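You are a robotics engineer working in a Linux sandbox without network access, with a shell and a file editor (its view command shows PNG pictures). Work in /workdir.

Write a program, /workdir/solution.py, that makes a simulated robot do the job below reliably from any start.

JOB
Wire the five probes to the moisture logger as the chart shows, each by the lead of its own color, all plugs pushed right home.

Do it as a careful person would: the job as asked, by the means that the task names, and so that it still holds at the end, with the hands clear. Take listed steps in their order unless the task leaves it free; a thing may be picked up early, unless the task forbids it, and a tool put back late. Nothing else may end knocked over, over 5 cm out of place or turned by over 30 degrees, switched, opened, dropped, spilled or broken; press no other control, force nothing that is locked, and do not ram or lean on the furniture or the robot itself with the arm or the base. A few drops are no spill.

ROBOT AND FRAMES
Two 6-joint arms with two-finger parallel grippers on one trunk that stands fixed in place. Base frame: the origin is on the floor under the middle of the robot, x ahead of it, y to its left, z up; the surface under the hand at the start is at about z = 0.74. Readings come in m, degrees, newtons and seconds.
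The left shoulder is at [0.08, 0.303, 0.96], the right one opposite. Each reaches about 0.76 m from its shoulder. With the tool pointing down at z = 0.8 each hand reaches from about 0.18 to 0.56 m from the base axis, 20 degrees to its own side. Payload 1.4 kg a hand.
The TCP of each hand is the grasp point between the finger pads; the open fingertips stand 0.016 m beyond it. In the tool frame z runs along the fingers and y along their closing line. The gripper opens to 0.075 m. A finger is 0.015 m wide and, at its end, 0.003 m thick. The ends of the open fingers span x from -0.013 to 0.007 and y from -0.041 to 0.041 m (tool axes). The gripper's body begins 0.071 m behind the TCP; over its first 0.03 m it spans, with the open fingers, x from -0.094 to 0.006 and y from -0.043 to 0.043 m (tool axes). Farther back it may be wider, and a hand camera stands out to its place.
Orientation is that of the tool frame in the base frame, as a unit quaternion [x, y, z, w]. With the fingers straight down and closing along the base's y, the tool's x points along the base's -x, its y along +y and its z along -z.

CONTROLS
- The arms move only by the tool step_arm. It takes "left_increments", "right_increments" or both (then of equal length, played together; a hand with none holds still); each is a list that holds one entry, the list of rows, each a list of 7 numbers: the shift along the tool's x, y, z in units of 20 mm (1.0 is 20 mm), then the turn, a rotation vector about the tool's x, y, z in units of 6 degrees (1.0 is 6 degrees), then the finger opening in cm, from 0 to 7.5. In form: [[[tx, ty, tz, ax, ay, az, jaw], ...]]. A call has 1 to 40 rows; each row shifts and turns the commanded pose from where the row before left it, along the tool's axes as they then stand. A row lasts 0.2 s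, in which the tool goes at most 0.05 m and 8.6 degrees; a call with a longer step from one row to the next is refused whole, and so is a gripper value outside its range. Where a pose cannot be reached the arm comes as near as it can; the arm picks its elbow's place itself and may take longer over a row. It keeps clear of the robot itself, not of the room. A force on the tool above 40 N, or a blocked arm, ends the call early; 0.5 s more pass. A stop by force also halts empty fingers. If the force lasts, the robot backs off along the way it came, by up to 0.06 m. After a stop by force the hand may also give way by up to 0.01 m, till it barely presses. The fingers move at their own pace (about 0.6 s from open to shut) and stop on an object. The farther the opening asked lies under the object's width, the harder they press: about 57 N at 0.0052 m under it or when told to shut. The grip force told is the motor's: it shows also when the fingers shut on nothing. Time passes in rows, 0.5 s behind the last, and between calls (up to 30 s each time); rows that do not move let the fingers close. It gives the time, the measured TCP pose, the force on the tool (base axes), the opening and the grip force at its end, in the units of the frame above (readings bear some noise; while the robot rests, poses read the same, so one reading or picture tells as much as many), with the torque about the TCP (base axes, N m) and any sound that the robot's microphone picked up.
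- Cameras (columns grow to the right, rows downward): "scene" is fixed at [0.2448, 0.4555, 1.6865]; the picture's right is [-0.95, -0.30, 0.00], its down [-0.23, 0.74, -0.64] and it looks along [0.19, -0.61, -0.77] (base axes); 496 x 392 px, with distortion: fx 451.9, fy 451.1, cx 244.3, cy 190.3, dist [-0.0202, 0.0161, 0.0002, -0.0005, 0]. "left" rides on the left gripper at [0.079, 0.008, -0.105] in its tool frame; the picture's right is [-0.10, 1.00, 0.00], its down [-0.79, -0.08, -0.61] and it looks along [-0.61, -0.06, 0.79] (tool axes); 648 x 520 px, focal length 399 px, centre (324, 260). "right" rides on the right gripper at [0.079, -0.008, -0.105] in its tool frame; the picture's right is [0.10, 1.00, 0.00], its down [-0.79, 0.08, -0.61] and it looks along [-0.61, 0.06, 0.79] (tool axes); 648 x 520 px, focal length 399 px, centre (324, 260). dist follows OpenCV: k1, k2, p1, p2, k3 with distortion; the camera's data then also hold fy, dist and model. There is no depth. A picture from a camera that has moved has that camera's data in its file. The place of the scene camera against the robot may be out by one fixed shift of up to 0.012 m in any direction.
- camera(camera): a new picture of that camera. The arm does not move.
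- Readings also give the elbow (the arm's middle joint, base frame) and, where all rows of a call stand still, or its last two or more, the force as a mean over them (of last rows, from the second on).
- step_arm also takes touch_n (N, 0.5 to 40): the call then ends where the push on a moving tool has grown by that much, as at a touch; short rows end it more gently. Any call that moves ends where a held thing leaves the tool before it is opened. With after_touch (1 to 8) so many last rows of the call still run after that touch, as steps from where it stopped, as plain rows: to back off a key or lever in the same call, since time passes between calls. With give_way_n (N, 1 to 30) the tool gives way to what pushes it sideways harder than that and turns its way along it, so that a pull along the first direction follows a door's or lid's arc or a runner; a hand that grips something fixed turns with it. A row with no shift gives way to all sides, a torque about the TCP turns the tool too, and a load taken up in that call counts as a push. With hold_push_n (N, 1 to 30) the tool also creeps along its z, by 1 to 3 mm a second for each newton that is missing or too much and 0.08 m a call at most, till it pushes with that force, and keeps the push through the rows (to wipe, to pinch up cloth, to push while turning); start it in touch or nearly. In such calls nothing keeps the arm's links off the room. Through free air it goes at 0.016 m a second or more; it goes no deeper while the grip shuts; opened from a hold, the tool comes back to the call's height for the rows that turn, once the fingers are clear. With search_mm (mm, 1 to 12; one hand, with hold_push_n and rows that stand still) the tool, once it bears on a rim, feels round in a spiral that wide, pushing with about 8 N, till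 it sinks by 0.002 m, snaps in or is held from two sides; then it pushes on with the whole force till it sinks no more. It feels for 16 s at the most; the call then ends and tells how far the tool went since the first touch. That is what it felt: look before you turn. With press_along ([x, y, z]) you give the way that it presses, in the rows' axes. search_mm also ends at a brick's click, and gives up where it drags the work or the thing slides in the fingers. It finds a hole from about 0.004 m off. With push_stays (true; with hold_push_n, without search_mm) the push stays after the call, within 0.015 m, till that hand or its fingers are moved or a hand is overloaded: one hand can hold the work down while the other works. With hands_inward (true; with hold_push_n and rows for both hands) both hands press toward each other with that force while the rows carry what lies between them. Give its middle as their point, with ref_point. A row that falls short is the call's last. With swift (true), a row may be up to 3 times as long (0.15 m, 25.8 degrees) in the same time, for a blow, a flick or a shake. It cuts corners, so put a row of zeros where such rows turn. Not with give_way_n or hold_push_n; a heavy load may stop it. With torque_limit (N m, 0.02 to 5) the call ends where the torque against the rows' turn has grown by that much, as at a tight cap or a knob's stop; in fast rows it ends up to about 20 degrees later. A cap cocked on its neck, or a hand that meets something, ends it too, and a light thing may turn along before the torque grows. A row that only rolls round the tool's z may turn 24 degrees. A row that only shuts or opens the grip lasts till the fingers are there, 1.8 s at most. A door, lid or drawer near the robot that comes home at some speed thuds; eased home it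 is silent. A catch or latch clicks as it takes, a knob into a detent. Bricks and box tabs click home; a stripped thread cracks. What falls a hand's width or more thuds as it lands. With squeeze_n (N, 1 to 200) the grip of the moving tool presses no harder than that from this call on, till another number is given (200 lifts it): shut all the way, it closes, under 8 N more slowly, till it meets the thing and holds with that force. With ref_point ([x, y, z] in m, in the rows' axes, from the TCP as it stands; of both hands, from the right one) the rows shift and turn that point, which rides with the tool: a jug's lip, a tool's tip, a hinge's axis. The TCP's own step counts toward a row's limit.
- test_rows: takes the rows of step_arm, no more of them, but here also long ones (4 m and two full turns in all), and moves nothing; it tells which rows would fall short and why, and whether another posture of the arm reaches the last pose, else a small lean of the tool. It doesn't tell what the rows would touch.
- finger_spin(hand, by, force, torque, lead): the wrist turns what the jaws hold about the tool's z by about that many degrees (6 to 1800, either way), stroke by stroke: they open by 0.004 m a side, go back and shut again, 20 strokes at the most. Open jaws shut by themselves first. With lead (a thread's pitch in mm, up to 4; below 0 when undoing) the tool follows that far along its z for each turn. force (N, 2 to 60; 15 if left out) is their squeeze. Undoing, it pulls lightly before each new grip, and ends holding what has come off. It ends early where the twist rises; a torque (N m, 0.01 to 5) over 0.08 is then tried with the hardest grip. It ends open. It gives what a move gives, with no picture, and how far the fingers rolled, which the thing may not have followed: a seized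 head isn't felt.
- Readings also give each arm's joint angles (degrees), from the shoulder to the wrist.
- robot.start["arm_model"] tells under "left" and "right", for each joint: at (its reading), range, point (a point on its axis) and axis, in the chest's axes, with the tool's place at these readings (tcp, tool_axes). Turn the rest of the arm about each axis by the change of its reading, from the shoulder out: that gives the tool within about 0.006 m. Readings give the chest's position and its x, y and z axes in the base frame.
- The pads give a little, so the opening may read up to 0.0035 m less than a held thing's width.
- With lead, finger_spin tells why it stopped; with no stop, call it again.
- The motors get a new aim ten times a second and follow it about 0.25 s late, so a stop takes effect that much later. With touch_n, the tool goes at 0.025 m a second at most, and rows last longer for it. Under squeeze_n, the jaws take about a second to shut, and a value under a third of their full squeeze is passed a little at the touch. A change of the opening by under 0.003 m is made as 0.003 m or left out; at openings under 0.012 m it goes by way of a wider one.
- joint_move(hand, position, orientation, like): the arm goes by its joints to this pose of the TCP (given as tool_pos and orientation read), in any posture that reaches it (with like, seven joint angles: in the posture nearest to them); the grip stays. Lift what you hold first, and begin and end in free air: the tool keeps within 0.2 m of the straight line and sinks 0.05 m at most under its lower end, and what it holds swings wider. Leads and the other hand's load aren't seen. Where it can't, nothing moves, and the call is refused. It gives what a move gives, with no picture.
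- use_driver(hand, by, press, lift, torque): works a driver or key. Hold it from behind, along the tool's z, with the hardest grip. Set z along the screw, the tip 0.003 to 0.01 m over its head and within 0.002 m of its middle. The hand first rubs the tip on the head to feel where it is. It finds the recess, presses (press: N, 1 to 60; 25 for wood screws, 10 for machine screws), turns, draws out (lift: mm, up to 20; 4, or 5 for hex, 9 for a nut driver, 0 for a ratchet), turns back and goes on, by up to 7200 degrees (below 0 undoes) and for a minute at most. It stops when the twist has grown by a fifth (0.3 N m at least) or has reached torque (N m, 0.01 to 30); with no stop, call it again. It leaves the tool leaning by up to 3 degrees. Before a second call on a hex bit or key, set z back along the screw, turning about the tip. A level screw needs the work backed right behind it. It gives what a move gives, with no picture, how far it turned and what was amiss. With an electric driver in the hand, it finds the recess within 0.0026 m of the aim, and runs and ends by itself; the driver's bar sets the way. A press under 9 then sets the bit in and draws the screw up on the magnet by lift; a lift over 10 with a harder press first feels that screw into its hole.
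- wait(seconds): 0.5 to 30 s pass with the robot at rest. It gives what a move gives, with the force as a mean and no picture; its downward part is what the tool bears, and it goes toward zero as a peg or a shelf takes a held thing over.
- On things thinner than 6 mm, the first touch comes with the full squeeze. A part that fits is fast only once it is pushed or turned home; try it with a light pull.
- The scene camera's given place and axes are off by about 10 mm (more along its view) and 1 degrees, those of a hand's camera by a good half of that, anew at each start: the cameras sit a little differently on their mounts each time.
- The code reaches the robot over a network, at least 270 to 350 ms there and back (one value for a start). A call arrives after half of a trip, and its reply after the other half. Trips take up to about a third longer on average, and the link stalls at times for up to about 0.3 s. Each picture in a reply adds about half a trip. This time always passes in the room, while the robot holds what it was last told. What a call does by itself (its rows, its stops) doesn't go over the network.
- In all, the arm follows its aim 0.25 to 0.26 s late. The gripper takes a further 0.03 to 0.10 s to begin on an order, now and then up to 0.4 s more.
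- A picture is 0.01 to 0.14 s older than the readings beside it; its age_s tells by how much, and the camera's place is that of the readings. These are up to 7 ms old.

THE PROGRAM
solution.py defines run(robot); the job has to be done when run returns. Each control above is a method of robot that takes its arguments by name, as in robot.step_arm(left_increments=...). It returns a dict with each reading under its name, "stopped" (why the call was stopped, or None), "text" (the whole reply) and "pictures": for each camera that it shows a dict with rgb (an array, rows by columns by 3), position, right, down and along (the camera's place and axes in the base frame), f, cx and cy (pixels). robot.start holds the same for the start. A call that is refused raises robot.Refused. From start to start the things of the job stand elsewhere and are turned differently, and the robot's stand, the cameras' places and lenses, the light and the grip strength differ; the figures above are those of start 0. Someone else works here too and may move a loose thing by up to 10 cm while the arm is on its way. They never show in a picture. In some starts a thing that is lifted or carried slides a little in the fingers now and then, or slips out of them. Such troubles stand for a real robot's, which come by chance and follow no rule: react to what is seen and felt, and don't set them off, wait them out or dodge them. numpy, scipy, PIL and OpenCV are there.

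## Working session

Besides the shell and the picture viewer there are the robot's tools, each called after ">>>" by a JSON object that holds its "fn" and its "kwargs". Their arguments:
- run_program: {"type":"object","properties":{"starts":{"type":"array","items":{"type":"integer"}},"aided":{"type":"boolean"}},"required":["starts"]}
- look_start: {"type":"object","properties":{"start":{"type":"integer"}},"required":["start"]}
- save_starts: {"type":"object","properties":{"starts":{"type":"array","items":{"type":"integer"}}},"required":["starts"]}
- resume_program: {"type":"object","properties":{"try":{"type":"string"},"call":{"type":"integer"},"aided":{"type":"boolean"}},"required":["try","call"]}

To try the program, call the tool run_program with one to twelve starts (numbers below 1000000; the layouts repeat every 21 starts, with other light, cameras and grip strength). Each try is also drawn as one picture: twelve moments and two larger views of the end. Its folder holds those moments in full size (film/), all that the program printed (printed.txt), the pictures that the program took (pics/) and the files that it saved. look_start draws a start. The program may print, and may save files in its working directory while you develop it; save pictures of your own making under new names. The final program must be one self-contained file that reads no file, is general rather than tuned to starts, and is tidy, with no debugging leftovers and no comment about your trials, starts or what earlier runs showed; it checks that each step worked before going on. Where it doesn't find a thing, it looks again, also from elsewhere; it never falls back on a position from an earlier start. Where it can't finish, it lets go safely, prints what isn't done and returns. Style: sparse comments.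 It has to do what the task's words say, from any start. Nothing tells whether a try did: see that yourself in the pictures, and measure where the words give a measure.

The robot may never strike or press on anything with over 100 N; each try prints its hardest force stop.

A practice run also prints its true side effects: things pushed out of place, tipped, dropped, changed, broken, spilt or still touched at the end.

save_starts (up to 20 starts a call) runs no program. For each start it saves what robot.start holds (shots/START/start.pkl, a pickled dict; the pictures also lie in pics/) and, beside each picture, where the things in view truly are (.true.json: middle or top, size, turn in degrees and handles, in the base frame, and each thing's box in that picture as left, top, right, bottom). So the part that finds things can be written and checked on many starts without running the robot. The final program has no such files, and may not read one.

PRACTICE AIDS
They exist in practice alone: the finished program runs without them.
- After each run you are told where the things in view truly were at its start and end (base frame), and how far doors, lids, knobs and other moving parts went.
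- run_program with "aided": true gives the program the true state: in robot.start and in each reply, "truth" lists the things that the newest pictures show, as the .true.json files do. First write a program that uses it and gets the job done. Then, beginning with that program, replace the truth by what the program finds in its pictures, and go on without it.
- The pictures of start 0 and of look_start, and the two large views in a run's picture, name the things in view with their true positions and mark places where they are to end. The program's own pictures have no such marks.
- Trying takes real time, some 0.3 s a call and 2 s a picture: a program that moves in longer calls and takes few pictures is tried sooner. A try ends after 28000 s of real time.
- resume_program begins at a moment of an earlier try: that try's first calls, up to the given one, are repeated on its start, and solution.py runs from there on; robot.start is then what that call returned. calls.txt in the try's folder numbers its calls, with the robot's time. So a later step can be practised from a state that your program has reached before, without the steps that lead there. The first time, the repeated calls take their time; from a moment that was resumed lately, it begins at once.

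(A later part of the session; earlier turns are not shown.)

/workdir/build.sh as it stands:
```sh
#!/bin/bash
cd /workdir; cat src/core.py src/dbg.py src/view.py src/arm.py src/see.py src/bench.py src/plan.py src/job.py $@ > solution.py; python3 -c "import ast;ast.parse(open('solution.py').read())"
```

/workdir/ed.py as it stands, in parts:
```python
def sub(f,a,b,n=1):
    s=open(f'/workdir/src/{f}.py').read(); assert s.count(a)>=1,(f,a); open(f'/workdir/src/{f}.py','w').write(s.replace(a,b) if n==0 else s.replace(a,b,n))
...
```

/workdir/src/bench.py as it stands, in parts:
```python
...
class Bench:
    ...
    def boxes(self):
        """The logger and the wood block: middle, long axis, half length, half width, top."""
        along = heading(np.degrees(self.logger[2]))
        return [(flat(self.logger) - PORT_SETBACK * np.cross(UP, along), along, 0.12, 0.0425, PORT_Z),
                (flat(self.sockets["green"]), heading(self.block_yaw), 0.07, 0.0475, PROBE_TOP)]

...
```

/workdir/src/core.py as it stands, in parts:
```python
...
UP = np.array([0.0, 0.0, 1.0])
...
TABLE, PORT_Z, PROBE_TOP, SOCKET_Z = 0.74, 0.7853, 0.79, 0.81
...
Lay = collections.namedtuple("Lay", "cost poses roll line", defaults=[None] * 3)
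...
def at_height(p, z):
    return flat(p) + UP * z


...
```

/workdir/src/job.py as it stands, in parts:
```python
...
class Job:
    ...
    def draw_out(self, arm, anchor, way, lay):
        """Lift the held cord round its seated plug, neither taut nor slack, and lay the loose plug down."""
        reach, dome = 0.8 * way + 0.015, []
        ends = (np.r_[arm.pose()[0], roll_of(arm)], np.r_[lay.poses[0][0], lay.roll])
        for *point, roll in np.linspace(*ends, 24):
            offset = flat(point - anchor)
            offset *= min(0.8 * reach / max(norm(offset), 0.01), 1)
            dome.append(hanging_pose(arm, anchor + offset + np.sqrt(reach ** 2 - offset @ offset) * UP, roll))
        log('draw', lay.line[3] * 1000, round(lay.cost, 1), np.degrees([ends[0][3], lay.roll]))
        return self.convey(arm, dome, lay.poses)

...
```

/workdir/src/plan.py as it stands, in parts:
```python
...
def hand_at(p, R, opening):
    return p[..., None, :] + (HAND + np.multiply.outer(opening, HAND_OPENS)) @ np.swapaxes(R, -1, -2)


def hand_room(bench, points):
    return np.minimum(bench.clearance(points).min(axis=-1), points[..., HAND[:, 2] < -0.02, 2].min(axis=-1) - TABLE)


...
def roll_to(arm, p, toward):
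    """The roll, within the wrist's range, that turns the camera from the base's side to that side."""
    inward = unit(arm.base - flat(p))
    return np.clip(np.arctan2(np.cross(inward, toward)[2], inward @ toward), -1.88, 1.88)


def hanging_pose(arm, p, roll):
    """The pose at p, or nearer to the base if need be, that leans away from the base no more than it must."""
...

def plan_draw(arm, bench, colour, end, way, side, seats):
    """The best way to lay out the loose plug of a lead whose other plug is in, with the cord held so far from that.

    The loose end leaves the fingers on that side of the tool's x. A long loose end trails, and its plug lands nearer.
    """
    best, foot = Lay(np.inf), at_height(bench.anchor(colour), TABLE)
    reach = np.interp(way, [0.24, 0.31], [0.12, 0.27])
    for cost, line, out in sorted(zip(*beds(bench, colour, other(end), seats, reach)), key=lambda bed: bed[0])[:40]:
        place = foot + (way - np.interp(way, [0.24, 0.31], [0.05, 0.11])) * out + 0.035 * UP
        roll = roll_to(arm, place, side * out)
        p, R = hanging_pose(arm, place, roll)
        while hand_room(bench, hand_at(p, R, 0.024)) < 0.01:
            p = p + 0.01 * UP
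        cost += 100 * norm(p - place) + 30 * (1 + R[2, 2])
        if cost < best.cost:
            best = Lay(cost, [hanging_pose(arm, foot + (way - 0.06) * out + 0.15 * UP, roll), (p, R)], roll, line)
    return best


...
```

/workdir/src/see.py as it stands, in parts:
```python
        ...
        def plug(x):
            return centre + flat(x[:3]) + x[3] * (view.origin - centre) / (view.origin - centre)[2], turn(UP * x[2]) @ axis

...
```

```bash
cd /workdir && cat ed.py && python3 - <<'EOF'
from ed import *
sub('plan','''def plan_draw(arm, bench, colour, end, way, side, seats):''','''def plan_haul(arm, bench, colour, way, side):
    """The way to pull a plug that hangs over the table's rim up onto it, with the cord held so far from the seated plug."""
    anchor, back = bench.anchor(colour), np.cross(UP, bench.boxes()[0][1])
    roll = roll_to(arm, anchor + way * back, -side * back)
    poses = [hanging_pose(arm, anchor + way * (np.cos(a) * back + np.sin(a) * UP), roll) for a in (0.7, 0.5, 0.35, 0.2)]
    poses[1:] = [pose for pose in poses[1:] if hand_room(bench, hand_at(*pose, 0.024)) > 0.01]
    return Lay(30 * (1 + poses[-1][1][2, 2]), poses, roll, np.tile(anchor - 0.06 * back, (4, 1)))


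def plan_draw(arm, bench, colour, end, way, side, seats):''')
sub('plan','''    best, foot = Lay(np.inf), at_height(bench.anchor(colour), TABLE)
''','''    if way < 0.24:
        return plan_haul(arm, bench, colour, way, side)
    best, foot = Lay(np.inf), at_height(bench.anchor(colour), TABLE)
''')
sub('job','reach, dome = 0.8 * way + 0.015, []','reach, dome = min(way, 0.55 * way + 0.1), []')
EOF
./build.sh; echo "{'resume':'/workdir/runs/034_start47/ck103.pkl','limit':185,'only':['blue']}" > param
```

```text
def sub(f,a,b,n=1):
    s=open(f'/workdir/src/{f}.py').read(); assert s.count(a)>=1,(f,a); open(f'/workdir/src/{f}.py','w').write(s.replace(a,b) if n==0 else s.replace(a,b,n))
def between(f,a,b,new):
    s=open(f'/workdir/src/{f}.py').read(); i=s.index(a); j=s.index(b,i) if b else len(s); open(f'/workdir/src/{f}.py','w').write(s[:i]+new+s[j:])
```

>>> {"fn": "resume_program", "kwargs": {"try": "034_start47", "call": 103, "aided": true}}

```text
start 47: the program crashed; ended at 475 s after 82 calls; force stops 0; side effects: none; picture: runs/042_start47/film.png
truly, at the start (base frame, m): blue probe lead middle [0.448, -0.598, 0.743]; blue probe plug middle [0.386, -0.487, 0.746], turned 25.0 degrees; blue probe plug middle [0.431, -0.472, 0.746], turned 49.0 degrees; green probe lead middle [0.641, -0.21, 0.743]; green probe plug middle [0.653, -0.081, 0.746], turned 154.0 degrees; green probe plug middle [0.698, -0.099, 0.746], turned 152.0 degrees; yellow probe lead middle [0.436, 0.0, 0.743]; yellow probe plug middle [0.385, 0.117, 0.746], turned 45.0 degrees; yellow probe plug middle [0.431, 0.127, 0.746], turned 24.0 degrees; white probe lead middle [0.684, -0.037, 0.743]; white probe plug middle [0.722, 0.085, 0.746], turned 125.0 degrees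; white probe plug middle [0.765, 0.062, 0.746], turned 138.0 degrees; red probe lead middle [0.66, -0.611, 0.743]; red probe plug middle [0.636, -0.486, 0.746], turned 39.0 degrees; red probe plug middle [0.684, -0.486, 0.746], turned 170.0 degrees; long walnut block middle [0.402, 0.645, 0.749], turned -91.0 degrees
truly, at the end (base frame, m): blue probe lead middle [0.589, -0.115, 0.826]; blue probe plug middle [0.628, -0.169, 0.75], turned -30.0 degrees; blue probe plug middle [0.456, -0.137, 0.797], turned -61.0 degrees; green probe lead middle [0.64, -0.21, 0.743]; green probe plug middle [0.652, -0.082, 0.746], turned 21.0 degrees; green probe plug middle [0.698, -0.099, 0.746], turned 152.0 degrees; yellow probe lead middle [0.436, 0.0, 0.743]; yellow probe plug middle [0.385, 0.117, 0.746], turned 45.0 degrees; yellow probe plug middle [0.431, 0.127, 0.746], turned 24.0 degrees; white probe lead middle [0.684, -0.037, 0.743]; white probe plug middle [0.722, 0.085, 0.746], turned 125.0 degrees; white probe plug middle [0.765, 0.062, 0.746], turned 138.0 degrees; red probe lead middle [0.66, -0.611, 0.743]; red probe plug middle [0.636, -0.486, 0.746], turned 39.0 degrees; red probe plug middle [0.684, -0.486, 0.746], turned 170.0 degrees; moisture logger middle [0.441, -0.226, 0.762], turned -96.0 degrees
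Traceback (most recent call last):
  File "solution.py", line 2197, in run
    job.wire(colour)
    ~~~~~~~~^^^^^^^^
  File "solution.py", line 2161, in wire
    moves = 0 if self.advance(colour, self.open_ends(colour)[0], 9 + 4 * moves) else moves + 1
                 ~~~~~~~~~~~~^^^^^^^^^^^^^^^^^^^^^^^^^^^^^^^^^^^^^^^^^^^^^^^^^^
  File "solution.py", line 2127, in advance
    views = look(colour)
  File "solution.py", line 1690, in search
    views = views[-6:] + first + self.inspect(target, 0.38, (80, -80))
                                 ~~~~~~~~~~~~^^^^^^^^^^^^^^^^^^^^^^^^^
  File "solution.py", line 1645, in inspect
    views = list(filter(None, (self.glance(target, distance, roll) for roll in rolls)))
  File "solution.py", line 1645, in <genexpr>
    views = list(filter(None, (self.glance(target, distance, roll) for roll in rolls)))
                               ~~~~~~~~~~~^^^^^^^^^^^^^^^^^^^^^^^^
  File "solution.py", line 1562, in glance
    self.use(arm).travel(p, R)
    ~~~~~~~~~~~~~~~~~~~~^^^^^^
  File "solution.py", line 494, in travel
    return self.follow(self.line(now, first, 0.03) + across + self.line(last, (p, R), 0.025))
           ~~~~~~~~~~~^^^^^^^^^^^^^^^^^^^^^^^^^^^^^^^^^^^^^^^^^^^^^^^^^^^^^^^^^^^^^^^^^^^^^^^
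  File "solution.py", line 469, in follow
    return self.play(self.leading([q for q in track if self.kin.margin(q) > -3]), rest)
           ~~~~~~~~~^^^^^^^^^^^^^^^^^^^^^^^^^^^^^^^^^^^^^^^^^^^^^^^^^^^^^^^^^^^^^^^^^^^
  File "solution.py", line 430, in play
    reply = self.robot.step_arm(**{self.side + "_increments": [rows]}, **options)
  File "solution.py", line 184, in f
    if _N[0]>PARAM.get('limit',1500): raise SystemError('limit')
                                      ^^^^^^^^^^^^^^^^^^^^^^^^^^
SystemError: limit
```

```bash
cd /workdir && python3 dg.py 042_start47; grep -v '^#.*pic' runs/042_start47/log.txt | cut -c1-170 | sed -n 18,130p
```

```text
== runs/042_start47
103 b v1 probe:inf tr0.17 b v3 probe:inf GRc[0,0,-12][5,2,10][5,4,10] DRAW
127 b v1 probe:inf tr0.17 tr0.21 b v6 probe:inf GRc[180,0,0][-1,3,12][-1,3,13] DRAW
157 b v1 probe:inf logger logger tr0.25 b v3 probe:inf GRc[0,0,0][3,0,3][3,-4,3] DRAW
181 b v1 probe:inf
  seen 114 (array([ 0., -0.,  0.]), array([-80.8, -58.9]))
#115 right t 293.9 p [ 336.8 -223.8  788.2] lag [ 0.5  0.6  1.  -1.1  0.6  0.7] F [ 0.8 -0.5  2.8] open 22.0 0.0 elbow 129.3 129.3 
  seen 116 (array([ 0.6, -0.8,  0. ]), array([-80.8, -58.9]))
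#117 right t 295.6 p [ 337.8 -222.7  778.7] lag [ 0.4  0.9  0.7 -0.9 -0.5  0.8] F [ 0.7 -1.4  2.4] open 22.0 0.0 elbow 129.7 129.7 
#118 right t 297.3 p [ 338.2 -221.6  777. ] lag [ 0.4  0.7 -0.1 -1.2  0.6  0.7] F [-3.4 -2.4  1.6] open 22.0 0.1 elbow 129.7 129.7 
#119 right t 299.0 p [ 340.6 -220.4  760.5] lag [ 0.1  0.7  0.8 -0.8  0.3  0.4] F [ 1.1 -1.4  2.7] open 22.0 0.2 elbow 129.8 129.8 
#120 right t 300.2 p [ 339.1 -221.9  755.2] lag [-0.4  1.   0.5 -1.  -0.7 -0.6] F [0.5 1.4 5.6] open 22.0 0.0 elbow 130.3 130.3 
  off [ 5.   1.8 10.2]
#121 right t 302.6 p [ 337.5 -218.1  755.4] lag [-0.4  1.   0.6 -1.2  0.1 -0.6] F [-0.1  1.1  7.5] open 3.1 21.2 elbow 130.3 130.3 
#122 right t 303.9 p [ 337.5 -218.1  755.4] lag [-0.4  1.   0.6 -1.2  0.1 -0.6] F [-1.1  1.   7.2] open 3.1 21.4 elbow 130.3 130.3 
  off3 [ 4.8  3.9 10. ]
#123 right t 305.7 p [ 338.2 -223.6  784.6] lag [-0.1 -1.2 -1.2  0.8  0.6 -0.4] F [-0.9  0.7 -4.9] open 3.1 20.5 elbow 129.7 129.7 
  holds True 0.0031
draw [ 372.9 -134.2  825.3] 2.2 [ 20.7 -18.4]
#124 right t 313.1 p [ 524.4 -140.1  911.7] lag [-0.6  0.1 -0.9 -5.9  0.   0.8] F [-16.2  -4.6  -4.1] open 3.1 20.6 elbow 46.3 46.1 
#125 right t 316.4 p [ 547.6 -142.6  846.3] lag [-0.8  0.9  0.1 -7.5  1.1  0.6] F [-3.1  1.2  3.3] open 3.1 20.9 elbow 48.5 48.6 
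#126 right t 317.7 p [ 577.6 -141.4  849.9] lag [-0.2  0.8  0.3 -0.7  0.4  0.5] F [-0.4  0.2  1.1] open 24.2 0.0 elbow 48.5 48.4 
#127 right t 319.5 p [ 583.  -140.6  905.6] lag [-0.1  2.5 -2.9  3.1  0.4  0.4] F [-12.9  -3.5  -2.9] open 24.2 0.1 elbow 36.1 36.2 
CHECKPOINT 127
#128 right t 324.1 p [ 347.8 -150.4  896.3] lag [ 0.2  0.1  0.4 -0.5  0.6 -0.7] F [2.4 0.5 1.2] open 75.0 0.0 elbow 93.2 93.1 
  lid 129 0.61 [1.2 1.1] share 0.73
located blue 1 views TRUE [ 342.9 -188.3  516. ]2 [ 435.9 -137.3  797. ]1
plan blue probe inf
#130 right t 327.4 p [ 350.2 -179.6 1036.3] lag [-0.2 -1.  -0.7  0.6  0.5 -0.4] F [-1.7  0.  -3.5] open 75.0 0.1 elbow 73.7 73.7 
  lid 131 0.69 [1. 0.] share 0.92
#132 right t 332.4 p [ 395.2 -207.6 1034.6] lag [-0.4 -1.1  0.5 -0.6 -0.5 -0.7] F [5.7 2.3 3.9] open 75.0 0.0 elbow 84.5 84.5 
#134 right t 340.1 p [ 356.9 -102.5 1036.6] lag [ 0.3  0.6 -0.7  0.6  0.2  0.6] F [-4.6 -3.5 -3.6] open 75.0 0.0 elbow 73.2 73.0 
  lid 133 0.55 [-1.8 -0.6] share 0.56
  lid 135 0.62 [ 2.8 -2.7] share 0.89
  traced blue [131, 133, 135] 90 0.17
#136 right t 345.4 p [ 291.7 -225.7 1008.5] lag [-0.4 -1.1  0.5 -0.4 -0.4 -0.7] F [5.6 3.4 3.6] open 75.0 0.0 elbow 94.2 94.3 
  lid 137 0.61 [-0.6 -0. ] share 0.92
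#138 right t 350.4 p [ 360.5 -253.1 1009.2] lag [-0.1  0.5 -0.6  0.3  0.4 -0.7] F [-6.7 -0.8 -4.3] open 75.0 0.1 elbow 88.9 88.9 
#140 right t 358.2 p [ 304.  -150.9 1009.8] lag [ 0.2 -1.1  0.8 -0.7 -0.3  0.4] F [5.3 1.4 4.1] open 75.0 0.0 elbow 93.6 93.5 
  lid 139 0.64 [-0.6 -0.9] share 0.7
  lid 141 0.62 [ 0.9 -2.2] share 0.96
  traced blue [131, 133, 135, 137, 139, 141] 119 0.21
located blue 6 views TRUE [ 342.9 -188.3  516. ]2 [ 435.9 -137.3  797. ]1
plan blue probe inf
  by cord left [ 360.5 -217.6  779.6] 35.94 11.12 0.14
  by cord right [ 356.5 -212.6  775.6] 32.29 1.47 0.14
grasp right 0.002 [ 356.5 -212.6  775.6] cost 32.3 [180.   0.   0.] 0.022
#143 right t 375.5 p [ 356.5 -212.9  848.6] lag [ 0.2  0.4  1.3 -1.2  0.4 -1. ] F [0.4 0.3 2.3] open 20.8 0.1 elbow 119.3 119.3 
  seen 144 (array([-0.4, -0.3,  0. ]), array([-55.9,  82.9]))
#145 right t 377.6 p [ 353.5 -214.9  812.2] lag [-0.5  1.   0.5 -0.9 -0.6 -0.8] F [0.7 1.6 2.6] open 20.8 0.0 elbow 123.8 123.8 
  seen 146 (array([0.4, 0.3, 0. ]), array([-55.9,  82.9]))
#147 right t 379.4 p [ 353.5 -212.8  802.6] lag [-0.5  1.   0.6 -1.  -0.6 -0.9] F [0.4 1.9 2.5] open 20.8 0.1 elbow 124.4 124.4 
#148 right t 381.0 p [ 357.7 -213.   801. ] lag [-0.3  0.9 -0.4 -0.5  0.5 -0.7] F [-2.9  0.   2. ] open 20.8 0.1 elbow 124.6 124.6 
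#149 right t 382.8 p [ 353.7 -211.1  783.9] lag [ 0.1  0.8  0.6 -0.8 -0.7  0.5] F [ 1.3 -0.7  2.4] open 20.8 0.1 elbow 125.6 125.6 
#150 right t 384.0 p [ 353.2 -213.2  777.5] lag [-0.3  0.9  0.4 -0.7 -0.4  0.5] F [0.2 0.6 2.4] open 20.8 0.0 elbow 126.1 126.1 
  off [-1.3  3.1 12.1]
#151 right t 385.8 p [ 353.8 -213.1  777. ] lag [-0.1  0.9  0.2 -0.2 -0.1  0.3] F [0.  1.  2.5] open 3.1 19.4 elbow 126.2 126.3 
#152 right t 387.0 p [ 353.8 -213.2  776.9] lag [-0.1  0.9  0.2 -0.2 -0.1  0.3] F [ 0.  -0.4  2.7] open 3.1 20.1 elbow 126.2 126.3 
  off3 [-1.   2.6 12.8]
#153 right t 388.9 p [ 356.1 -211.3  807.3] lag [ 0.4 -1.4 -1.3  1.1  0.7 -0.5] F [-0.2 -0.4 -3.6] open 3.1 19.5 elbow 123.8 123.9 
  holds True 0.0031
draw [ 372.9 -134.2  825.3] 1.5 [107.5 107.7]
#154 right t 396.3 p [ 526.9 -144.5  906.9] lag [-0.4  1.2 -3.2 -1.3  1.6 -0.9] F [-14.3  -4.9  -5.1] open 3.1 20.4 elbow 49.2 49.2 
#155 right t 399.2 p [ 545.9 -145.1  836.9] lag [-0.6  0.5 -0.2 -6.1  1.4 -1. ] F [-1.4  2.3  2.9] open 3.1 19.6 elbow 72.9 72.8 
#156 right t 400.4 p [ 545.5 -144.9  836.5] lag [-0.6  0.6 -0.3 -6.1  1.6 -0.8] F [-7.  -2.   1.6] open 23.6 0.2 elbow 72.9 72.9 
#157 right t 402.3 p [ 540.  -150.6  875.8] lag [-0.4 -2.  -1.5 -0.3  1.2 -0.8] F [-2.3  0.1 -3.6] open 23.9 0.0 elbow 66.5 66.4 
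CHECKPOINT 157
#158 right t 407.5 p [ 350.1 -151.9  897.3] lag [ 0.6  0.3  0.4 -0.3 -0.4  0.9] F [ 1.8 -0.2  2.2] open 74.7 0.0 elbow 93.0 93.1 
  lid 159 0.18 [-2.8  7.1] share 0.75
  lid wide 0.41 [-1.4  7.3] -3
located blue 1 views TRUE [ 300.9 -172.3  608. ]6 [ 441.9 -137.3  797. ]2
plan blue probe inf
#160 right t 411.7 p [ 350.3 -181.5 1033.3] lag [ 0.2 -0.7 -1.7  1.2  0.6 -0.1] F [-1.8  0.7 -4.1] open 74.7 0.0 elbow 74.6 74.7 
  lid 161 0.13 [0.8 4.9] share 0.93
  lid wide 0.45 [1.5 8.9] -6
  LOGGER MOVED [  439.5  -229.  -1697.8]
#162 right t 417.6 p [ 395.9 -210.1 1035.3] lag [-0.3 -0.9  0.5 -0.5 -0.4 -0.8] F [5.2 3.1 3.2] open 74.7 0.1 elbow 84.3 84.6 
#164 right t 425.3 p [ 357.3 -104.5 1036.3] lag [ 0.7  0.7 -1.   0.7  0.5  0.9] F [-7.1 -4.6 -5.6] open 74.7 0.1 elbow 73.2 73.4 
  lid 163 0.41 [-5.6 -3.1] share 0.54
  lid wide 0.48 [-5.9 -0.4] 3
  LOGGER MOVED [  439.6  -223.1 -1645.4]
  lid 165 0.49 [ 4.6 -2.9] share 0.92
  traced blue [161, 163, 165] 133 0.25
located blue 3 views TRUE [ 309.6 -168.8  608. ]6 [ 450.6 -133.8  797. ]2
plan blue probe inf
  by cord left [ 335.4 -170.5  747.5] 18.29 24.79 0.23
  by cord right [ 335.4 -170.5  747.5] 18.02 8.06 0.23
grasp right 0.002 [ 335.4 -170.5  747.5] cost 18.0 [-0.  0.  0.] 0.022
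#167 right t 436.7 p [ 336.2 -172.3  820.2] lag [-0.2  0.8  0.7 -0.6 -0.4 -0.6] F [-0.1  1.1  2.5] open 22.6 0.0 elbow 110.2 110.2 
  seen 168 (array([-0.1,  1.5,  0. ]), array([-99.8,  -5.7]))
#169 right t 438.9 p [ 333.3 -168.8  785.7] lag [ 0.4  1.1  0.7 -1.   0.6  0.5] F [ 0.1 -1.8  2.2] open 22.6 0.0 elbow 112.7 112.6 
  seen 170 (array([ 0.1, -1. ,  0. ]), array([-99.8,  -5.7]))
#171 right t 440.6 p [ 333.4 -169.8  776.2] lag [ 0.2  1.2  0.7 -1.1 -0.6 -0.6] F [ 1.1 -1.1  2.7] open 22.6 0.1 elbow 113.2 113.3 
#172 right t 442.7 p [ 333.6 -171.6  759.5] lag [-0.4  1.3  0.8 -1.5 -0.6 -0.5] F [-0.9  0.6  5.6] open 22.6 0.0 elbow 113.8 113.9 
#173 right t 444.1 p [ 333.2 -170.4  758.7] lag [-0.5  2.1  0.9 -2.5  0.5 -0.5] F [-2.  -0.1  8.5] open 22.6 0.1 elbow 113.9 113.8 
#174 right t 445.6 p [ 332.4 -169.7  758.8] lag [-0.1  2.8  0.1 -0.4  0.1 -0.1] F [-5.9 -1.8  9.4] open 22.6 0.0 elbow 113.7 113.6 
  off [2.9 0.4 2.7]
#175 right t 448.2 p [ 332.5 -174.8  758.7] lag [ 0.   2.6  0.2 -1.1 -1.2 -0.1] F [-6.8 -2.5  9.8] open 3.1 23.3 elbow 113.5 113.4 
#176 right t 449.4 p [ 332.5 -174.5  758.7] lag [ 0.   2.7  0.2 -1.  -1.1 -0.1] F [-4.9 -2.2  8.6] open 3.4 11.1 elbow 113.5 113.5 
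  off3 [ 3.2 -4.4  2.8]
#177 right t 451.3 p [ 336.8 -170.2  781.7] lag [-0.1 -1.1 -0.9  0.7 -0.7 -0. ] F [-0.9  0.3 -3.5] open 3.4 10.9 elbow 112.7 112.7 
  holds True 0.0034
draw [ 386.5 -128.1  825.3] 8.1 [-22.  -17.9]
#178 right t 459.8 p [ 619.9 -145.4  963.6] lag [-0.3  0.8 -1.1 -1.6 -0.3 -0.5] F [-7.  -0.7 -1.8] open 3.4 11.0 elbow 47.2 47.2 
#179 right t 463.0 p [ 662.9 -149.4  867.9] lag [-0.5  1.2 -0.8 -3.9  0.6  0.5] F [-9.5 -0.2  0.7] open 3.4 11.3 elbow 47.3 47.3 
#180 right t 464.3 p [ 665.1 -148.9  868.7] lag [-0.5  1.2 -0.9 -3.1  0.5  0.3] F [-12.8  -1.6   0. ] open 24.5 0.2 elbow 47.3 47.5 
#181 right t 466.1 p [ 670.9 -149.8  928.7] lag [-0.3  1.4 -0.5  1.6  0.7  0.4] F [-13.6  -2.5  -1. ] open 24.5 0.1 elbow 33.4 33.7 
CHECKPOINT 181
#182 right t 471.0 p [ 363.5 -144.6  897.8] lag [ 0.3  0.2  0.7 -0.6  0.5 -0.7] F [3.9 1.3 2.9] open 74.7 0.0 elbow 87.9 88.0 
  lid 183 0.51 [3.9 0.1] share 0.75
located blue 1 views TRUE [ 622.6 -165.8  750. ]69 [ 450.6 -133.8  797. ]1
plan blue probe inf
#184 right t 474.6 p [ 341.6 -182.7 1027.5] lag [-0.5 -1.  -0.4  0.5 -0.7 -0.7] F [-1.1  0.2 -4.1] open 74.7 0.0 elbow 85.9 85.9 
  lid 185 0.55 [ 2.4 -0.8] share 0.89
```

View /workdir/runs/042_start47/film.png

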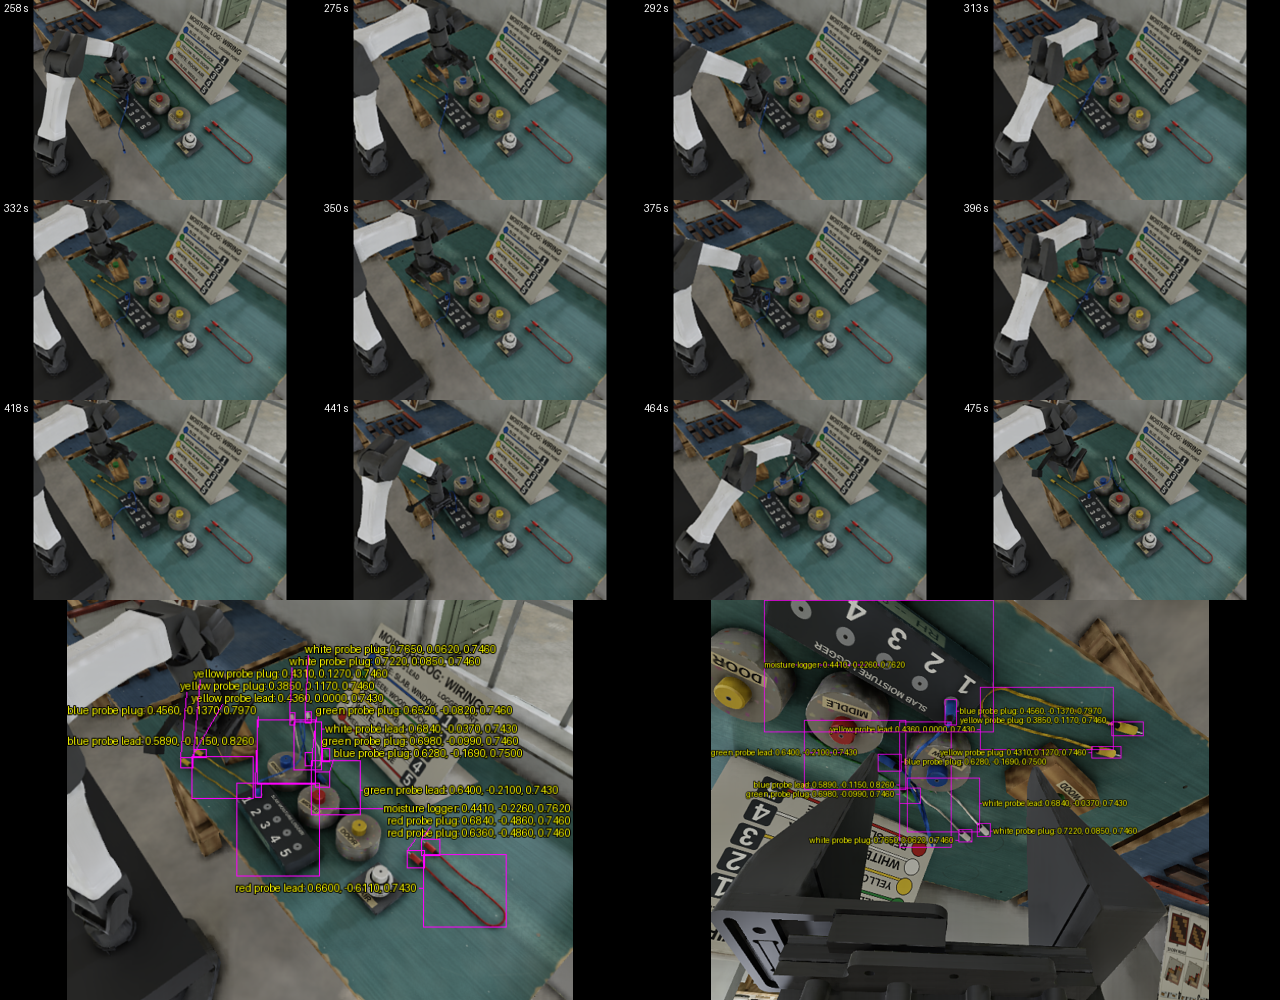

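```bash
cd /workdir && python3 - <<'EOF'
from ed import *
sub('plan','''    roll = roll_to(arm, anchor + way * back, -side * back)
    poses = [hanging_pose(arm, anchor + way * (np.cos(a) * back + np.sin(a) * UP), roll) for a in (0.7, 0.5, 0.35, 0.2)]''','''    roll = roll_to(arm, anchor + way * back, side * back)
    poses = [hanging_pose(arm, anchor + (way - 0.005) * (np.cos(a) * back + np.sin(a) * UP), roll) for a in (0.7, 0.5, 0.35, 0.2)]''')
sub('plan','if way < 0.24:','if way < 0.21:')
EOF
./build.sh; echo "{'resume':'/workdir/runs/034_start47/ck103.pkl','limit':200,'only':['blue']}" > param
```

```text
(no output)
```

>>> {"fn": "resume_program", "kwargs": {"try": "034_start47", "call": 103, "aided": true}}

```text
start 47: the program ran to its end; ended at 438 s after 84 calls; force stops 0; side effects: none; picture: runs/043_start47/film.png
truly, at the start (base frame, m): blue probe lead middle [0.448, -0.598, 0.743]; blue probe plug middle [0.386, -0.487, 0.746], turned 25.0 degrees; blue probe plug middle [0.431, -0.472, 0.746], turned 49.0 degrees; green probe lead middle [0.641, -0.21, 0.743]; green probe plug middle [0.653, -0.081, 0.746], turned 154.0 degrees; green probe plug middle [0.698, -0.099, 0.746], turned 152.0 degrees; yellow probe lead middle [0.436, 0.0, 0.743]; yellow probe plug middle [0.385, 0.117, 0.746], turned 45.0 degrees; yellow probe plug middle [0.431, 0.127, 0.746], turned 24.0 degrees; white probe lead middle [0.684, -0.037, 0.743]; white probe plug middle [0.722, 0.085, 0.746], turned 125.0 degrees; white probe plug middle [0.765, 0.062, 0.746], turned 138.0 degrees; red probe lead middle [0.66, -0.611, 0.743]; red probe plug middle [0.636, -0.486, 0.746], turned 39.0 degrees; red probe plug middle [0.684, -0.486,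 0.746], turned 170.0 degrees; long walnut block middle [0.402, 0.645, 0.749], turned -91.0 degrees
truly, at the end (base frame, m): blue probe lead middle [0.562, -0.1, 0.834]; blue probe plug middle [0.567, -0.1, 0.823], turned 63.0 degrees; blue probe plug middle [0.441, -0.137, 0.797], turned -55.0 degrees; green probe lead middle [0.641, -0.21, 0.743]; green probe plug middle [0.653, -0.081, 0.746], turned 154.0 degrees; green probe plug middle [0.698, -0.099, 0.746], turned 152.0 degrees; yellow probe lead middle [0.436, 0.0, 0.743]; yellow probe plug middle [0.385, 0.117, 0.746], turned 45.0 degrees; yellow probe plug middle [0.431, 0.127, 0.746], turned 24.0 degrees; white probe lead middle [0.684, -0.037, 0.743]; white probe plug middle [0.722, 0.085, 0.746], turned 125.0 degrees; white probe plug middle [0.765, 0.062, 0.746], turned 138.0 degrees; red probe lead middle [0.66, -0.611, 0.743]; red probe plug middle [0.636, -0.486, 0.746], turned 39.0 degrees; red probe plug middle [0.684, -0.486, 0.746], turned 170.0 degrees; long walnut block middle [0.402, 0.645, 0.749], turned -91.0 degrees
Not done: the green lead is not in its port.
Not done: the green lead is not in its probe.
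Not done: the yellow lead is not in its port.
Not done: the yellow lead is not in its probe.
Not done: the white lead is not in its port.
Not done: the white lead is not in its probe.
Not done: the red lead is not in its port.
Not done: the red lead is not in its probe.
```

```bash
cd /workdir; python3 dg.py 043_start47; grep -v '^#.*pic' runs/043_start47/log.txt | cut -c1-170 | grep -E 'located|draw|grasp|^#12[3-8]|plan|SEATED'
```

```text
== runs/043_start47
103 b v1 probe:inf tr0.17 b v3 probe:inf GRc[0,0,-12][1,3,6][1,1,6] DRAW
128 b (343,-180>169)v1 probe:11.0 GR[0,-6,-8][4,-1,1][5,-6,1] 90? W|10|11|17 31 31 Ht5...p STOP@167pp STOP@170p STOP@172p STOP@174p STOP@176p STOP@178p STOP@180p STOP@182p SEATED
located blue 1 views TRUE [ 336. -213.  488.]2 [ 441. -138.  797.]1
plan blue probe inf
located blue 3 views TRUE [ 329.9 -212.3  488. ]2 [ 434.9 -137.3  797. ]1
plan blue probe inf
grasp right 0.002 [ 337.3 -222.1  745.8] cost 27.5 [ -0.   0. -12.] 0.022
#123 right t 306.3 p [ 334.6 -223.3  754.7] lag [ 0.   2.2  0.4 -0.7 -0.4  0. ] F [-5.4 -2.7 11.4] open 3.4 12.3 elbow 131.5 131.4 
#124 right t 307.8 p [ 331.4 -226.5  780.8] lag [-0.4 -1.   0.8  0.5 -0.6 -0.5] F [ 3.7  1.6 -1.7] open 3.4 10.4 elbow 131.8 131.8 
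draw [ 372.9 -134.2  825.3] 1.5 [ 22.1 107.7]
#125 right t 315.5 p [ 546.6 -140.8  934.6] lag [-0.2 -0.7  0.7 -1.9  0.7 -0.7] F [4.  3.1 1.9] open 3.7 10.9 elbow 51.9 52.0 
#126 right t 318.5 p [ 579.2 -140.8  854.5] lag [-0.3  1.6 -0.4 -0.9  0.7 -0.5] F [-3.2 -0.5  1.7] open 3.7 11.1 elbow 67.7 67.8 
#127 right t 319.7 p [ 581.  -140.1  855.1] lag [-0.3  1.5 -0.3 -0.6  0.5 -0.6] F [-2.4 -0.4  1.6] open 23.6 0.0 elbow 67.7 67.7 
#128 right t 321.8 p [ 580.5 -141.5  896.6] lag [-0.2 -1.8 -1.5  1.   0.5 -0.5] F [-1.   0.5 -3.9] open 23.6 0.1 elbow 60.2 60.1 
located blue [ 343.3 -180.6  746.5][-98.3  18.4] 1 views TRUE [ 343.9 -183.3  753. ]47 [ 435.9 -137.3  797. ]1
    option right [ 343.3 -180.6  746.5] seat 2.7 25 grasp 9.7 usual 6.0 extra 11.0
plan blue probe 11.0
grasp right 0.0065 [ 343.3 -180.6  746.5] cost 9.7 [-0. -6. -8.] 0.031
SEATED blue probe
```

```bash
cd /workdir && grep -v '^#.*pic' runs/043_start47/log.txt | cut -c1-260 | sed -n '/^wall/,$p'
```

```text
wall [ 424.2 -346.2  749. ] [  2.2 100. ] [29.] goal 25 deeper 0
#143 right t 354.9 p [ 421.  -388.5  826.7] lag [-0.2  1.2  0.4 -0.9  0.9  0.5] F [0.9 0.8 3.4] open 11.8 50.4 elbow 105.6 105.6 
#144 right t 356.5 p [ 419.3 -377.9  767.4] lag [ 0.3  0.8  1.2 -2.4  0.9  0.7] F [ 0.7 -1.   3.6] open 11.8 50.3 elbow 108.8 108.7 
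#145 right t 358.4 p [ 418.4 -382.3  766. ] lag [ 0.2  1.   0.3 -1.1  0.1  0.5] F [ 1.6 -0.3  3.5] open 12.4 5.1 elbow 109.4 109.6 
#146 right t 361.1 p [ 423.2 -361.4  783.2] lag [ 0.2 -1.4 -0.9  0.7 -2.5 -0.7] F [ 0.6 -1.1 -4.8] open 12.7 4.3 elbow 107.8 107.7 
  stage [10.   1.1 23.3]
#147 right t 363.5 p [ 424.2 -365.4  788.6] lag [ 0.3  1.  -0.8  1.  -4.3 -0.7] F [-6.9  0.8  2. ] open 12.7 4.4 elbow 104.4 104.5 
  stage [11.1  6.   2.7]
#148 right t 365.6 p [ 425.7 -357.2  787.9] lag [ 1.1 -1.2  0.9  0.1 -3.8  0.5] F [ 4.7 -5.3 -1.3] open 12.7 3.7 elbow 105.0 105.0 
  stage [17.1 -1.6  2.3]
#149 right t 366.9 p [ 427.7 -361.6  789.5] lag [-0.6  1.1 -1.1  0.7 -1.7 -1.2] F [-6.3  2.2  1.5] open 12.7 4.2 elbow 104.4 104.4 
#150 right t 368.1 p [ 428.7 -359.5  789.8] lag [-0.3  1.  -1.   0.8 -1.1 -0.7] F [-4.8  3.1  0.3] open 11.8 53.1 elbow 104.2 104.2 
#151 right t 370.1 p [ 425.2 -386.3  852.1] lag [-0.6 -0.9 -1.5  1.1  0.3 -0.9] F [ 0.2  0.9 -4.9] open 11.8 52.5 elbow 97.4 97.5 
  held 152 blue alpha 31.0 [-5.4  0.3] score 9.7 TRUE -22/26
#153 right t 379.3 p [550.8 -95.1 859.1] lag [ 0.1  0.9  0.5 -0.8 -0.4 -0.6] F [2.8 0.9 3. ] open 11.8 53.2 elbow 72.8 72.6 
  held 154 blue alpha 31.0 [-5.4  0.3] score 10.2 TRUE 26/36
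  hole 154 [-2.   1.9  0. ] seat 0.4 true [0.562, -0.099, 0.856] tilt 5 yaw 64.0
#155 right t 381.5 p [558.  -94.1 852.5] lag [-0.2  1.2 -0.9 -0.9 -0.7 -0.9] F [-9.7 -4.1 -1.2] open 11.8 52.8 elbow 70.8 70.6 
#156 right t 382.9 p [554.6 -94.3 839.2] lag [-0.1  1.4 -0.3  0.1 -0.   0. ] F [-5.  -2.8  0.7] open 11.8 53.2 elbow 70.8 70.7 
#157 right t 384.4 p [554.4 -93.8 838.9] lag [-0.1  1.8 -0.2  0.  -0.  -0.1] F [-8.3 -3.5  2.6] open 11.8 53.1 elbow 70.7 70.8 
  offset 158 [-0.   3.9] score 0.66 shift [-0.  -0.8] tip [ 0.6  3.8 -1.7] true [0.565, -0.097, 0.836] tilt 3 yaw 64.0
#159 right t 386.3 p [554.6 -93.2 840.6] lag [-0.1 -1.3 -0.2  0.  -0.   0. ] F [ 5.6  1.7 -2.2] open 11.8 53.3 elbow 70.7 70.8 
  steer [-0.2 12.7]
#160 right t 388.3 p [555.9 -96.4 840.2] lag [-0.  -0.1 -0.2 -0.   0.6 -0.2] F [ 1.  -1.2  0.6] open 11.8 52.8 elbow 70.7 70.8 
  steer [0.  0.9]
#161 right t 389.7 p [555.8 -96.5 838.7] lag [ 0.   1.1  0.1 -0.2  0.1  0.1] F [-5.4 -2.8  1.1] open 11.8 53.3 elbow 70.7 70.5 
  offset 162 [-1.  -0.1] score 0.71 shift [ 0.6 -0. ] tip [ 2.1  0.6 -1.9] true [0.567, -0.1, 0.835] tilt 4 yaw 64.0
#163 right t 391.4 p [554.8 -95.  837.2] lag [ 0.2  2.3  1.  -1.4 -0.9  0.3] F [-5.1 -3.3  6.5] open 11.8 53.2 elbow 70.7 70.7 
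#164 right t 393.0 p [553.  -99.1 828.5] lag [-0.1  4.8  3.3  6.8 -1.1  0.5] F [ 3.2  0.8 13.3] open 11.8 52.6 elbow 70.8 71.0 
  pressed -10.3
  offset 165 [-11.3  -0.4] score 0.41 shift [-6.3 -4. ] tip [ -1.3  -2.1 -12.2] true [0.566, -0.1, 0.829] tilt 3 yaw 64.0
#166 right t 395.0 p [552.2 -98.9 825.9] lag [ 0.   6.8  4.6  8.3 -1.2  0.6] F [-2.2 -1.1 17.9] open 11.8 53.6 elbow 71.0 70.9 
  push 16 0 0 False
#167 right t 397.0 p [555.8 -99.7 829.3] lag [ 0.2  9.3  5.5 11.3 -1.7  0.8] F [0.2 0.5 3.2] open 11.8 52.8 elbow 70.9 71.0 ['stopped in row 3 (right hand): the arm was blocked; the commanded pose is now the measured one']
  push 21 0 0 False
#169 right t 399.8 p [ 551.  -103.   822.7] lag [-0.3  6.   6.2  8.6 -1.2  0.3] F [ 3.5  2.  18.5] open 11.8 53.2 elbow 76.9 76.6 
  push 21 -3 0 False
#170 right t 401.7 p [553.4 -98.3 827.8] lag [-0.1 10.   7.1 13.4 -0.  -0.7] F [0.8 0.3 5.5] open 11.8 52.7 elbow 76.5 76.6 ['stopped in row 3 (right hand): the arm was blocked; the commanded pose is now the measured one']
  push 25 -3 0 False
#172 right t 405.5 p [553.2 -98.4 828.2] lag [-0.3  8.5  6.  14.9 -0.9 -0.8] F [ 1.2 -0.4  2.5] open 11.8 53.0 elbow 83.5 83.5 ['stopped in row 7 (right hand): the arm was blocked; the commanded pose is now the measured one']
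  push 25 -6 0 False
#174 right t 409.3 p [555.9 -96.5 828.4] lag [ 0.1  9.7  6.5 16.5 -0.5 -0.7] F [ 0.7 -0.5  3. ] open 11.8 52.8 elbow 69.9 69.6 ['stopped in row 7 (right hand): the arm was blocked; the commanded pose is now the measured one']
  push 25 0 0 False
#176 right t 413.0 p [555.9 -95.9 827.8] lag [ 0.2  9.6  6.2 11.8  0.2 -1. ] F [ 0.2 -0.5  4.5] open 11.8 52.7 elbow 62.8 62.7 ['stopped in row 7 (right hand): the arm was blocked; the commanded pose is now the measured one']
  push 25 3 0 False
#178 right t 416.7 p [ 554.8 -102.1  826.5] lag [-0.3  8.5  4.8 12.4 -0.4 -0.9] F [0.7 0.4 3.4] open 11.8 53.2 elbow 89.4 89.6 ['stopped in row 7 (right hand): the arm was blocked; the commanded pose is now the measured one']
  push 25 -9 0 False
#180 right t 420.9 p [555.7 -99.2 826.6] lag [-0.6  9.6  6.5 19.1 -2.   1. ] F [ 0.3 -0.4  3. ] open 11.8 52.3 elbow 77.6 77.7 ['stopped in row 9 (right hand): the arm was blocked; the commanded pose is now the measured one']
  push 25 -4 4 False
#182 right t 424.7 p [554.3 -95.7 824. ] lag [ 0.6  9.9  6.6 16.8  2.5 -1.9] F [ 0.1 -0.7  4.2] open 11.8 52.6 elbow 79.3 79.4 ['heard: snap', 'stopped in row 7 (right hand): the arm was blocked; the commanded pose is now the measured one']
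  push 25 -4 -4 True
#184 right t 427.2 p [557.6 -99.6 826.2] lag [ 0.1  0.1 -0.1  0.1 -0.1 -0.2] F [-0.7  0.1 -0.8] open 11.8 52.6 elbow 79.2 79.2 
  pushed True depth 12.1
SEATED blue probe
#185 right t 428.2 p [557.3 -99.8 826.3] lag [ 0.1  0.1 -0.2  0.2 -0.1 -0.3] F [ 0.9 -0.9  0. ] open 23.9 0.0 elbow 79.3 79.3 
#186 right t 430.1 p [559.6 -99.1 871.1] lag [ 0.1 -1.7 -1.3  1.8  0.1 -0.1] F [-1.1 -1.  -3.9] open 23.9 0.1 elbow 74.1 74.0 
#187 right t 437.4 p [ 208.2 -561.1 1052.7] lag [-0.2 -0.6  0.8  0.8 -0.5 -0.4] F [ 2.  -2.5  3.5] open 23.9 0.0 elbow 96.0 95.9 
```

```bash
cd /workdir && python3 dg.py 034 | cut -c1-260
```

```text
== runs/034_start44
57 b (352,-541>123)(392,-514>122)v1 port:1.8 GR[0,0,15][1,-2,0][1,-4,0] 70 W|10|11 22 HO 25 Ht1...ppp SEATED
108 b (383,-508>-104)v1 probe:1.7 GR[-12,0,8][-3,0,1][-3,1,2] 74 W|10|10|16|18 27 30 Ht4...pp STOP@154p STOP@156p STOP@158p STOP@160p STOP@162p STOP@164p STOP@166p STOP@168p STOP@170p STOP@172p STOP@174p STOP@176p 28 29 Ht4..pp SEATED
193 y (405,7>59)(362,33>65)v1 port:inf GR[180,0,0][1,0,0][0,2,1] put[362,-455] HO
215 y (362,-488>117)v1 port:-0.4 GR[0,0,15][0,-3,0][1,-5,0] 70 W|10|11 25 HO 26 Ht1...pp SEATED
263 y (357,-572>-110)v1 probe:0.8 GR[0,0,15][-2,2,0][-1,3,1] 67 W|10|9|12|15 21 27 Ht2..p SEATED
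301 g (600,-265>102)(644,-251>104)v1 port:7.0 GR[12,-6,8][-3,0,2][-3,-3,3] 79 W|10|12|17 22 HO 24 Ht7...................... 22 25 25 H-t7 25 Ht7...ppppp SEATED
473 g (363,83>82)v1 probe:8.4 GR[-36,0,0][-1,0,0][0,-2,1] 86 W|10|13 29 27 H-t3 31 Ht2..p SEATED
517 r (572,-474>87)(622,-475>86)v1 port:17.4 GR[180,16,0][0,0,2][0,2,4] put[362,-455] HO
538 r (361,-482>68)v1 port:0.9 GR[0,0,15][-3,-4,0][-2,-5,0] 79 W|10|14|15 18 HO 18 Ht0....pp SEATED
594 r v1 probe:inf tr0.41 r (436,-591>-62)v3 probe:19.0 GR[180,-8,0][-4,-1,-5][-4,2,-5] STOP@614 MISS
617 r (445,-587>-65)v1 probe:inf GRn[180,-7,0][-1,-2,2][-1,-3,2][-1,-3,2] put[374,-615]
639 r (390,-590>-99)v1 probe:1.1 GR[0,0,15][-3,1,0][-3,1,0] 72 W|10|9 30 W|10|5 15 15 Ht2...pppp SEATED
696 w (635,-2>71)v2 port:inf GRn[-18,-14,25][1,11,-3][-2,9,0][-2,9,1] MISS
716 w (662,-5>63)v1 port:inf tr0.18 tr0.16 tr0.47 w (592,14>70)(663,-4>63)v9 port:inf GRc[180,0,-12][-2,2,4][-2,1,4] HO
763 w (372,-712>-82)(410,-707>-73)v1 port:11.1 GR[36,0,15][-3,-1,-1][-4,1,-1] 74 W|10|9|11 20 HO 19 H-t1 20 H-t1 20 Ht1....p SEATED
819 w (392,-587>-98)v1 probe:-0.3 GR[0,0,15][-3,1,0][-2,2,0] 70 W|10|13|16 16 17 H-t4 17 H-t3 17 Ht2......ppp SEATED
== runs/034_start47
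55 b (378,-491>107)(424,-475>108)v1 port:0.3 GR[0,0,15][-2,0,-1][0,-4,0] 70 W|10|12|15 24 HO 26 Ht3...ppp SEATED
103 b v1 probe:inf tr0.17 tr0.18 tr0.18 b v9 probe:inf GRc[0,0,-12][3,0,6][3,0,6] DRAW
139 b v1 probe:inf tr0.25 tr0.24 tr0.24 b (523,-130>155)v9 probe:inf GRc[0,0,0][1,0,10][2,1,11] DRAW
174 b v1 probe:inf tr0.24 tr0.24 tr0.24 b (485,-110>176)v9 probe:14.6 GR[-12,0,-8] unseen
196 b v1 probe:inf tr0.17 tr0.24 tr0.24 b v9 probe:inf GRc[0,0,-12][5,-2,4][11,-4,11] DRAW
234 b v1 probe:inf tr0.22 tr0.23 tr0.23 b v9 probe:inf GRc[0,0,-12][2,-3,3][2,1,4] DRAW
271 b v1 probe:inf tr0.23 tr0.22 tr0.23 b v9 probe:inf GRc[180,0,0][0,6,2][-1,2,2] DRAW
307 b v1 probe:inf tr0.2 tr0.21 tr0.22 b (316,-195>-26)v9 probe:0.3 GR[12,0,15] unseen
329 b v1 probe:inf tr0.18 tr0.2 tr0.2 b v9 probe:inf GRc[0,0,0][2,-2,1][2,-1,3] DRAW
366 b v1 probe:inf tr0.23 tr0.23 tr0.24 b v9 probe:inf GRc[0,0,-12][4,3,6][6,9,7] MISS
399 y (373,119>98)(419,130>102)v1 port:5.2 GR[-12,-6,15][0,0,-3][0,-2,-2] 67 W|10|15|18 19 HO logger 23 H-t5 logger 22 Ht10..pppppppppppppppppppppppppppppppppppppppppp 51 FAILED put[420,-389] HO logger
509 y (410,-429>9)v1 port:2.6 GR[-24,0,22][-4,1,0][-3,2,0] 64 W|10|11 24 HO 25 Ht1...pp SEATED
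559 y (439,-495>-73)v1 probe:8.0 GR[12,0,15][-2,1,2][-2,1,3] 67 W|10|11|15 27 26 Ht1...ppp SEATED
607 r (632,-486>89)(679,-485>93)v1 port:20.1 GR[0,-24,0][-2,0,1][-2,-2,3] put[410,-386] HO
627 r (409,-416>112)v1 port:1.5 GR[12,0,15] unseen
631 r (410,-417>112)v1 port:1.5 GR[12,0,15][-3,-1,0][-1,-3,0] 67 W|10|11|14 19 HO 20 Ht1...p SEATED
680 r v1 probe:inf tr0.3 tr0.43 r (381,-612>-91)v6 probe:3.6 GR[24,0,15][-3,2,0][-3,3,0] 68 W|10|12 28 27 Ht1...p SEATED
736 g (686,-97>70)v1 port:inf tr0.26 g (642,-80>68)(688,-95>67)v3 port:inf GRc[180,-15,0][2,-1,2][2,-3,4][2,-3,4] HO
767 g (434,-666>-66)v1 port:10.6 GR[36,0,22] ! replan inf
771 g (436,-666>-52)v1 port:inf GRn[180,0,-12] unseen
776 g (435,-666>-53)v1 port:inf GRn[180,0,-12][0,2,1][1,0,1] put[410,-386] HO
798 g (410,-414>88)v1 port:-0.1 GR[0,0,15][-2,-2,0][-2,-2,0] 71 W|10|11|14 19 HO 21 H-t1 20 H-t1 20 Ht1............. 20 21 H-t2 21 H-t3 23 Ht2.......p SEATED
978 g (360,52>-65)v1 probe:2.3 GL[36,0,15] unseen
985 g (361,54>114)v1 probe:-1.5 GL[0,0,15][-1,-1,-1][-1,-2,-1] 67 W|10|16|18 21 25 25 Ht4.......p SEATED
1052 w (711,92>62)(754,70>61)v2 port:inf tr0.45 w (710,83>59)(754,60>61)v3 port:inf GLn[180,42,-12][1,-3,1][3,1,3][3,0,4] MISS
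1082 w (717,83>61)(757,63>63)v1 port:inf tr0.42 w (715,81>57)(754,62>61)v3 port:inf GLn[180,42,-12][-1,-2,1][0,2,3][0,3,4] STOP@1105 MISS
1108 w (713,85>64)(758,63>64)v1 port:inf tr0.37 w (709,83>63)(749,63>60)v3 port:inf DRAG[715,91,742]
1126 w (657,148>87)(762,70>64)v1 port:inf GL[180,24,24][-2,-3,0][-3,0,2] put[412,-45] HO
1148 w (417,-15>-107)v1 port:5.6 GR[12,0,0][2,-1,0][2,3,1] 86? W|10|16|20 21 HO logger 23 Ht2...p SEATED
1200 w (419,-564>-77)v1 probe:7.7 GR[24,0,0][0,1,2][0,3,2] 84? W|10|11|14 24 24 Ht2..pp SEATED
1255 b v1 probe:inf tr0.2 tr0.2 tr0.2 b v9 probe:inf GRc[0,0,-24][5,-1,10][5,-2,10] DRAW
1294 b v1 probe:inf
== runs/034_start54
55 b (414,-445>118)(456,-422>119)v1 port:1.3 GR[0,0,15][-1,-1,1][0,-3,1] 68 W|10|11 27 HO 28 Ht1...pp SEATED
104 b (447,-437>-93)v1 probe:0.4 GR[0,0,8][-2,1,4][-2,3,4] 74 W|10|10|15 31 31 Ht3.....p SEATED
154 y (407,193>125)(446,221>131)v1 port:14.6 GL[0,0,0][1,1,5][2,-2,5] put[455,-47] HO
178 y (449,-17>-105)v1 port:3.6 GR[0,6,0][-2,1,0][-1,3,1] 82 W|10|10|16 23 HO 23 Ht7..pppppp SEATED
229 y (442,-492>-119)v1 probe:1.9 GR[0,0,8][-1,0,3][-2,4,4] 74 W|10|11|17 21 20 Ht2..pp SEATED
269 w (619,250>55)(647,229>58)v1 port:inf GL[180,8,-24][4,0,4][5,3,5] put[439,-27] HO
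293 w (446,-7>-68)v1 port:1.0 GR[-12,0,15][-2,2,0][-1,4,0] 69 W|10|13|17 17 HO 16 Ht2...pp SEATED
346 w (439,-549>-98)v1 probe:-0.7 GR[0,0,15][-5,-1,2][-5,1,2] 81 W|10|7 27 28 Ht3.....p SEATED
395 r (651,-390>66)(695,-410>65)v1 port:inf GRn[0,-28,-12][2,1,-1][2,-6,4][2,-6,4] put[387,-368] HO
420 r (406,-403>63)v1 port:-0.1 GR[0,0,15][-4,-4,2][-3,-3,2] 67 W|10|12 26 HO 26 Ht1....p SEATED
469 r (444,-619>-72)v1 probe:5.5 GR[24,0,15][-3,0,2][-2,2,2] 69 W|10|12|14 23 22 Ht1...pppp SEATED
518 g (699,-219>61)v1 port:inf GR[-18,-24,12][-3,4,1][-1,9,0] MISS
532 g (710,-220>58)v1 port:inf GRn[180,35,-12][-3,2,3][-2,4,6][-2,5,6] put[425,-47] HO
558 g (427,-18>-52)v1 port:-0.1 GR[0,0,15][-2,0,0][-1,2,0] 67 W|10|10|15 17 HO 19 Ht2...pp SEATED
605 g (410,141>90)v1 probe:-0.9 GL[0,0,15][-1,-2,2][-1,-5,2] 67 W|10|14|20 25 26 Ht3....p SEATED
```

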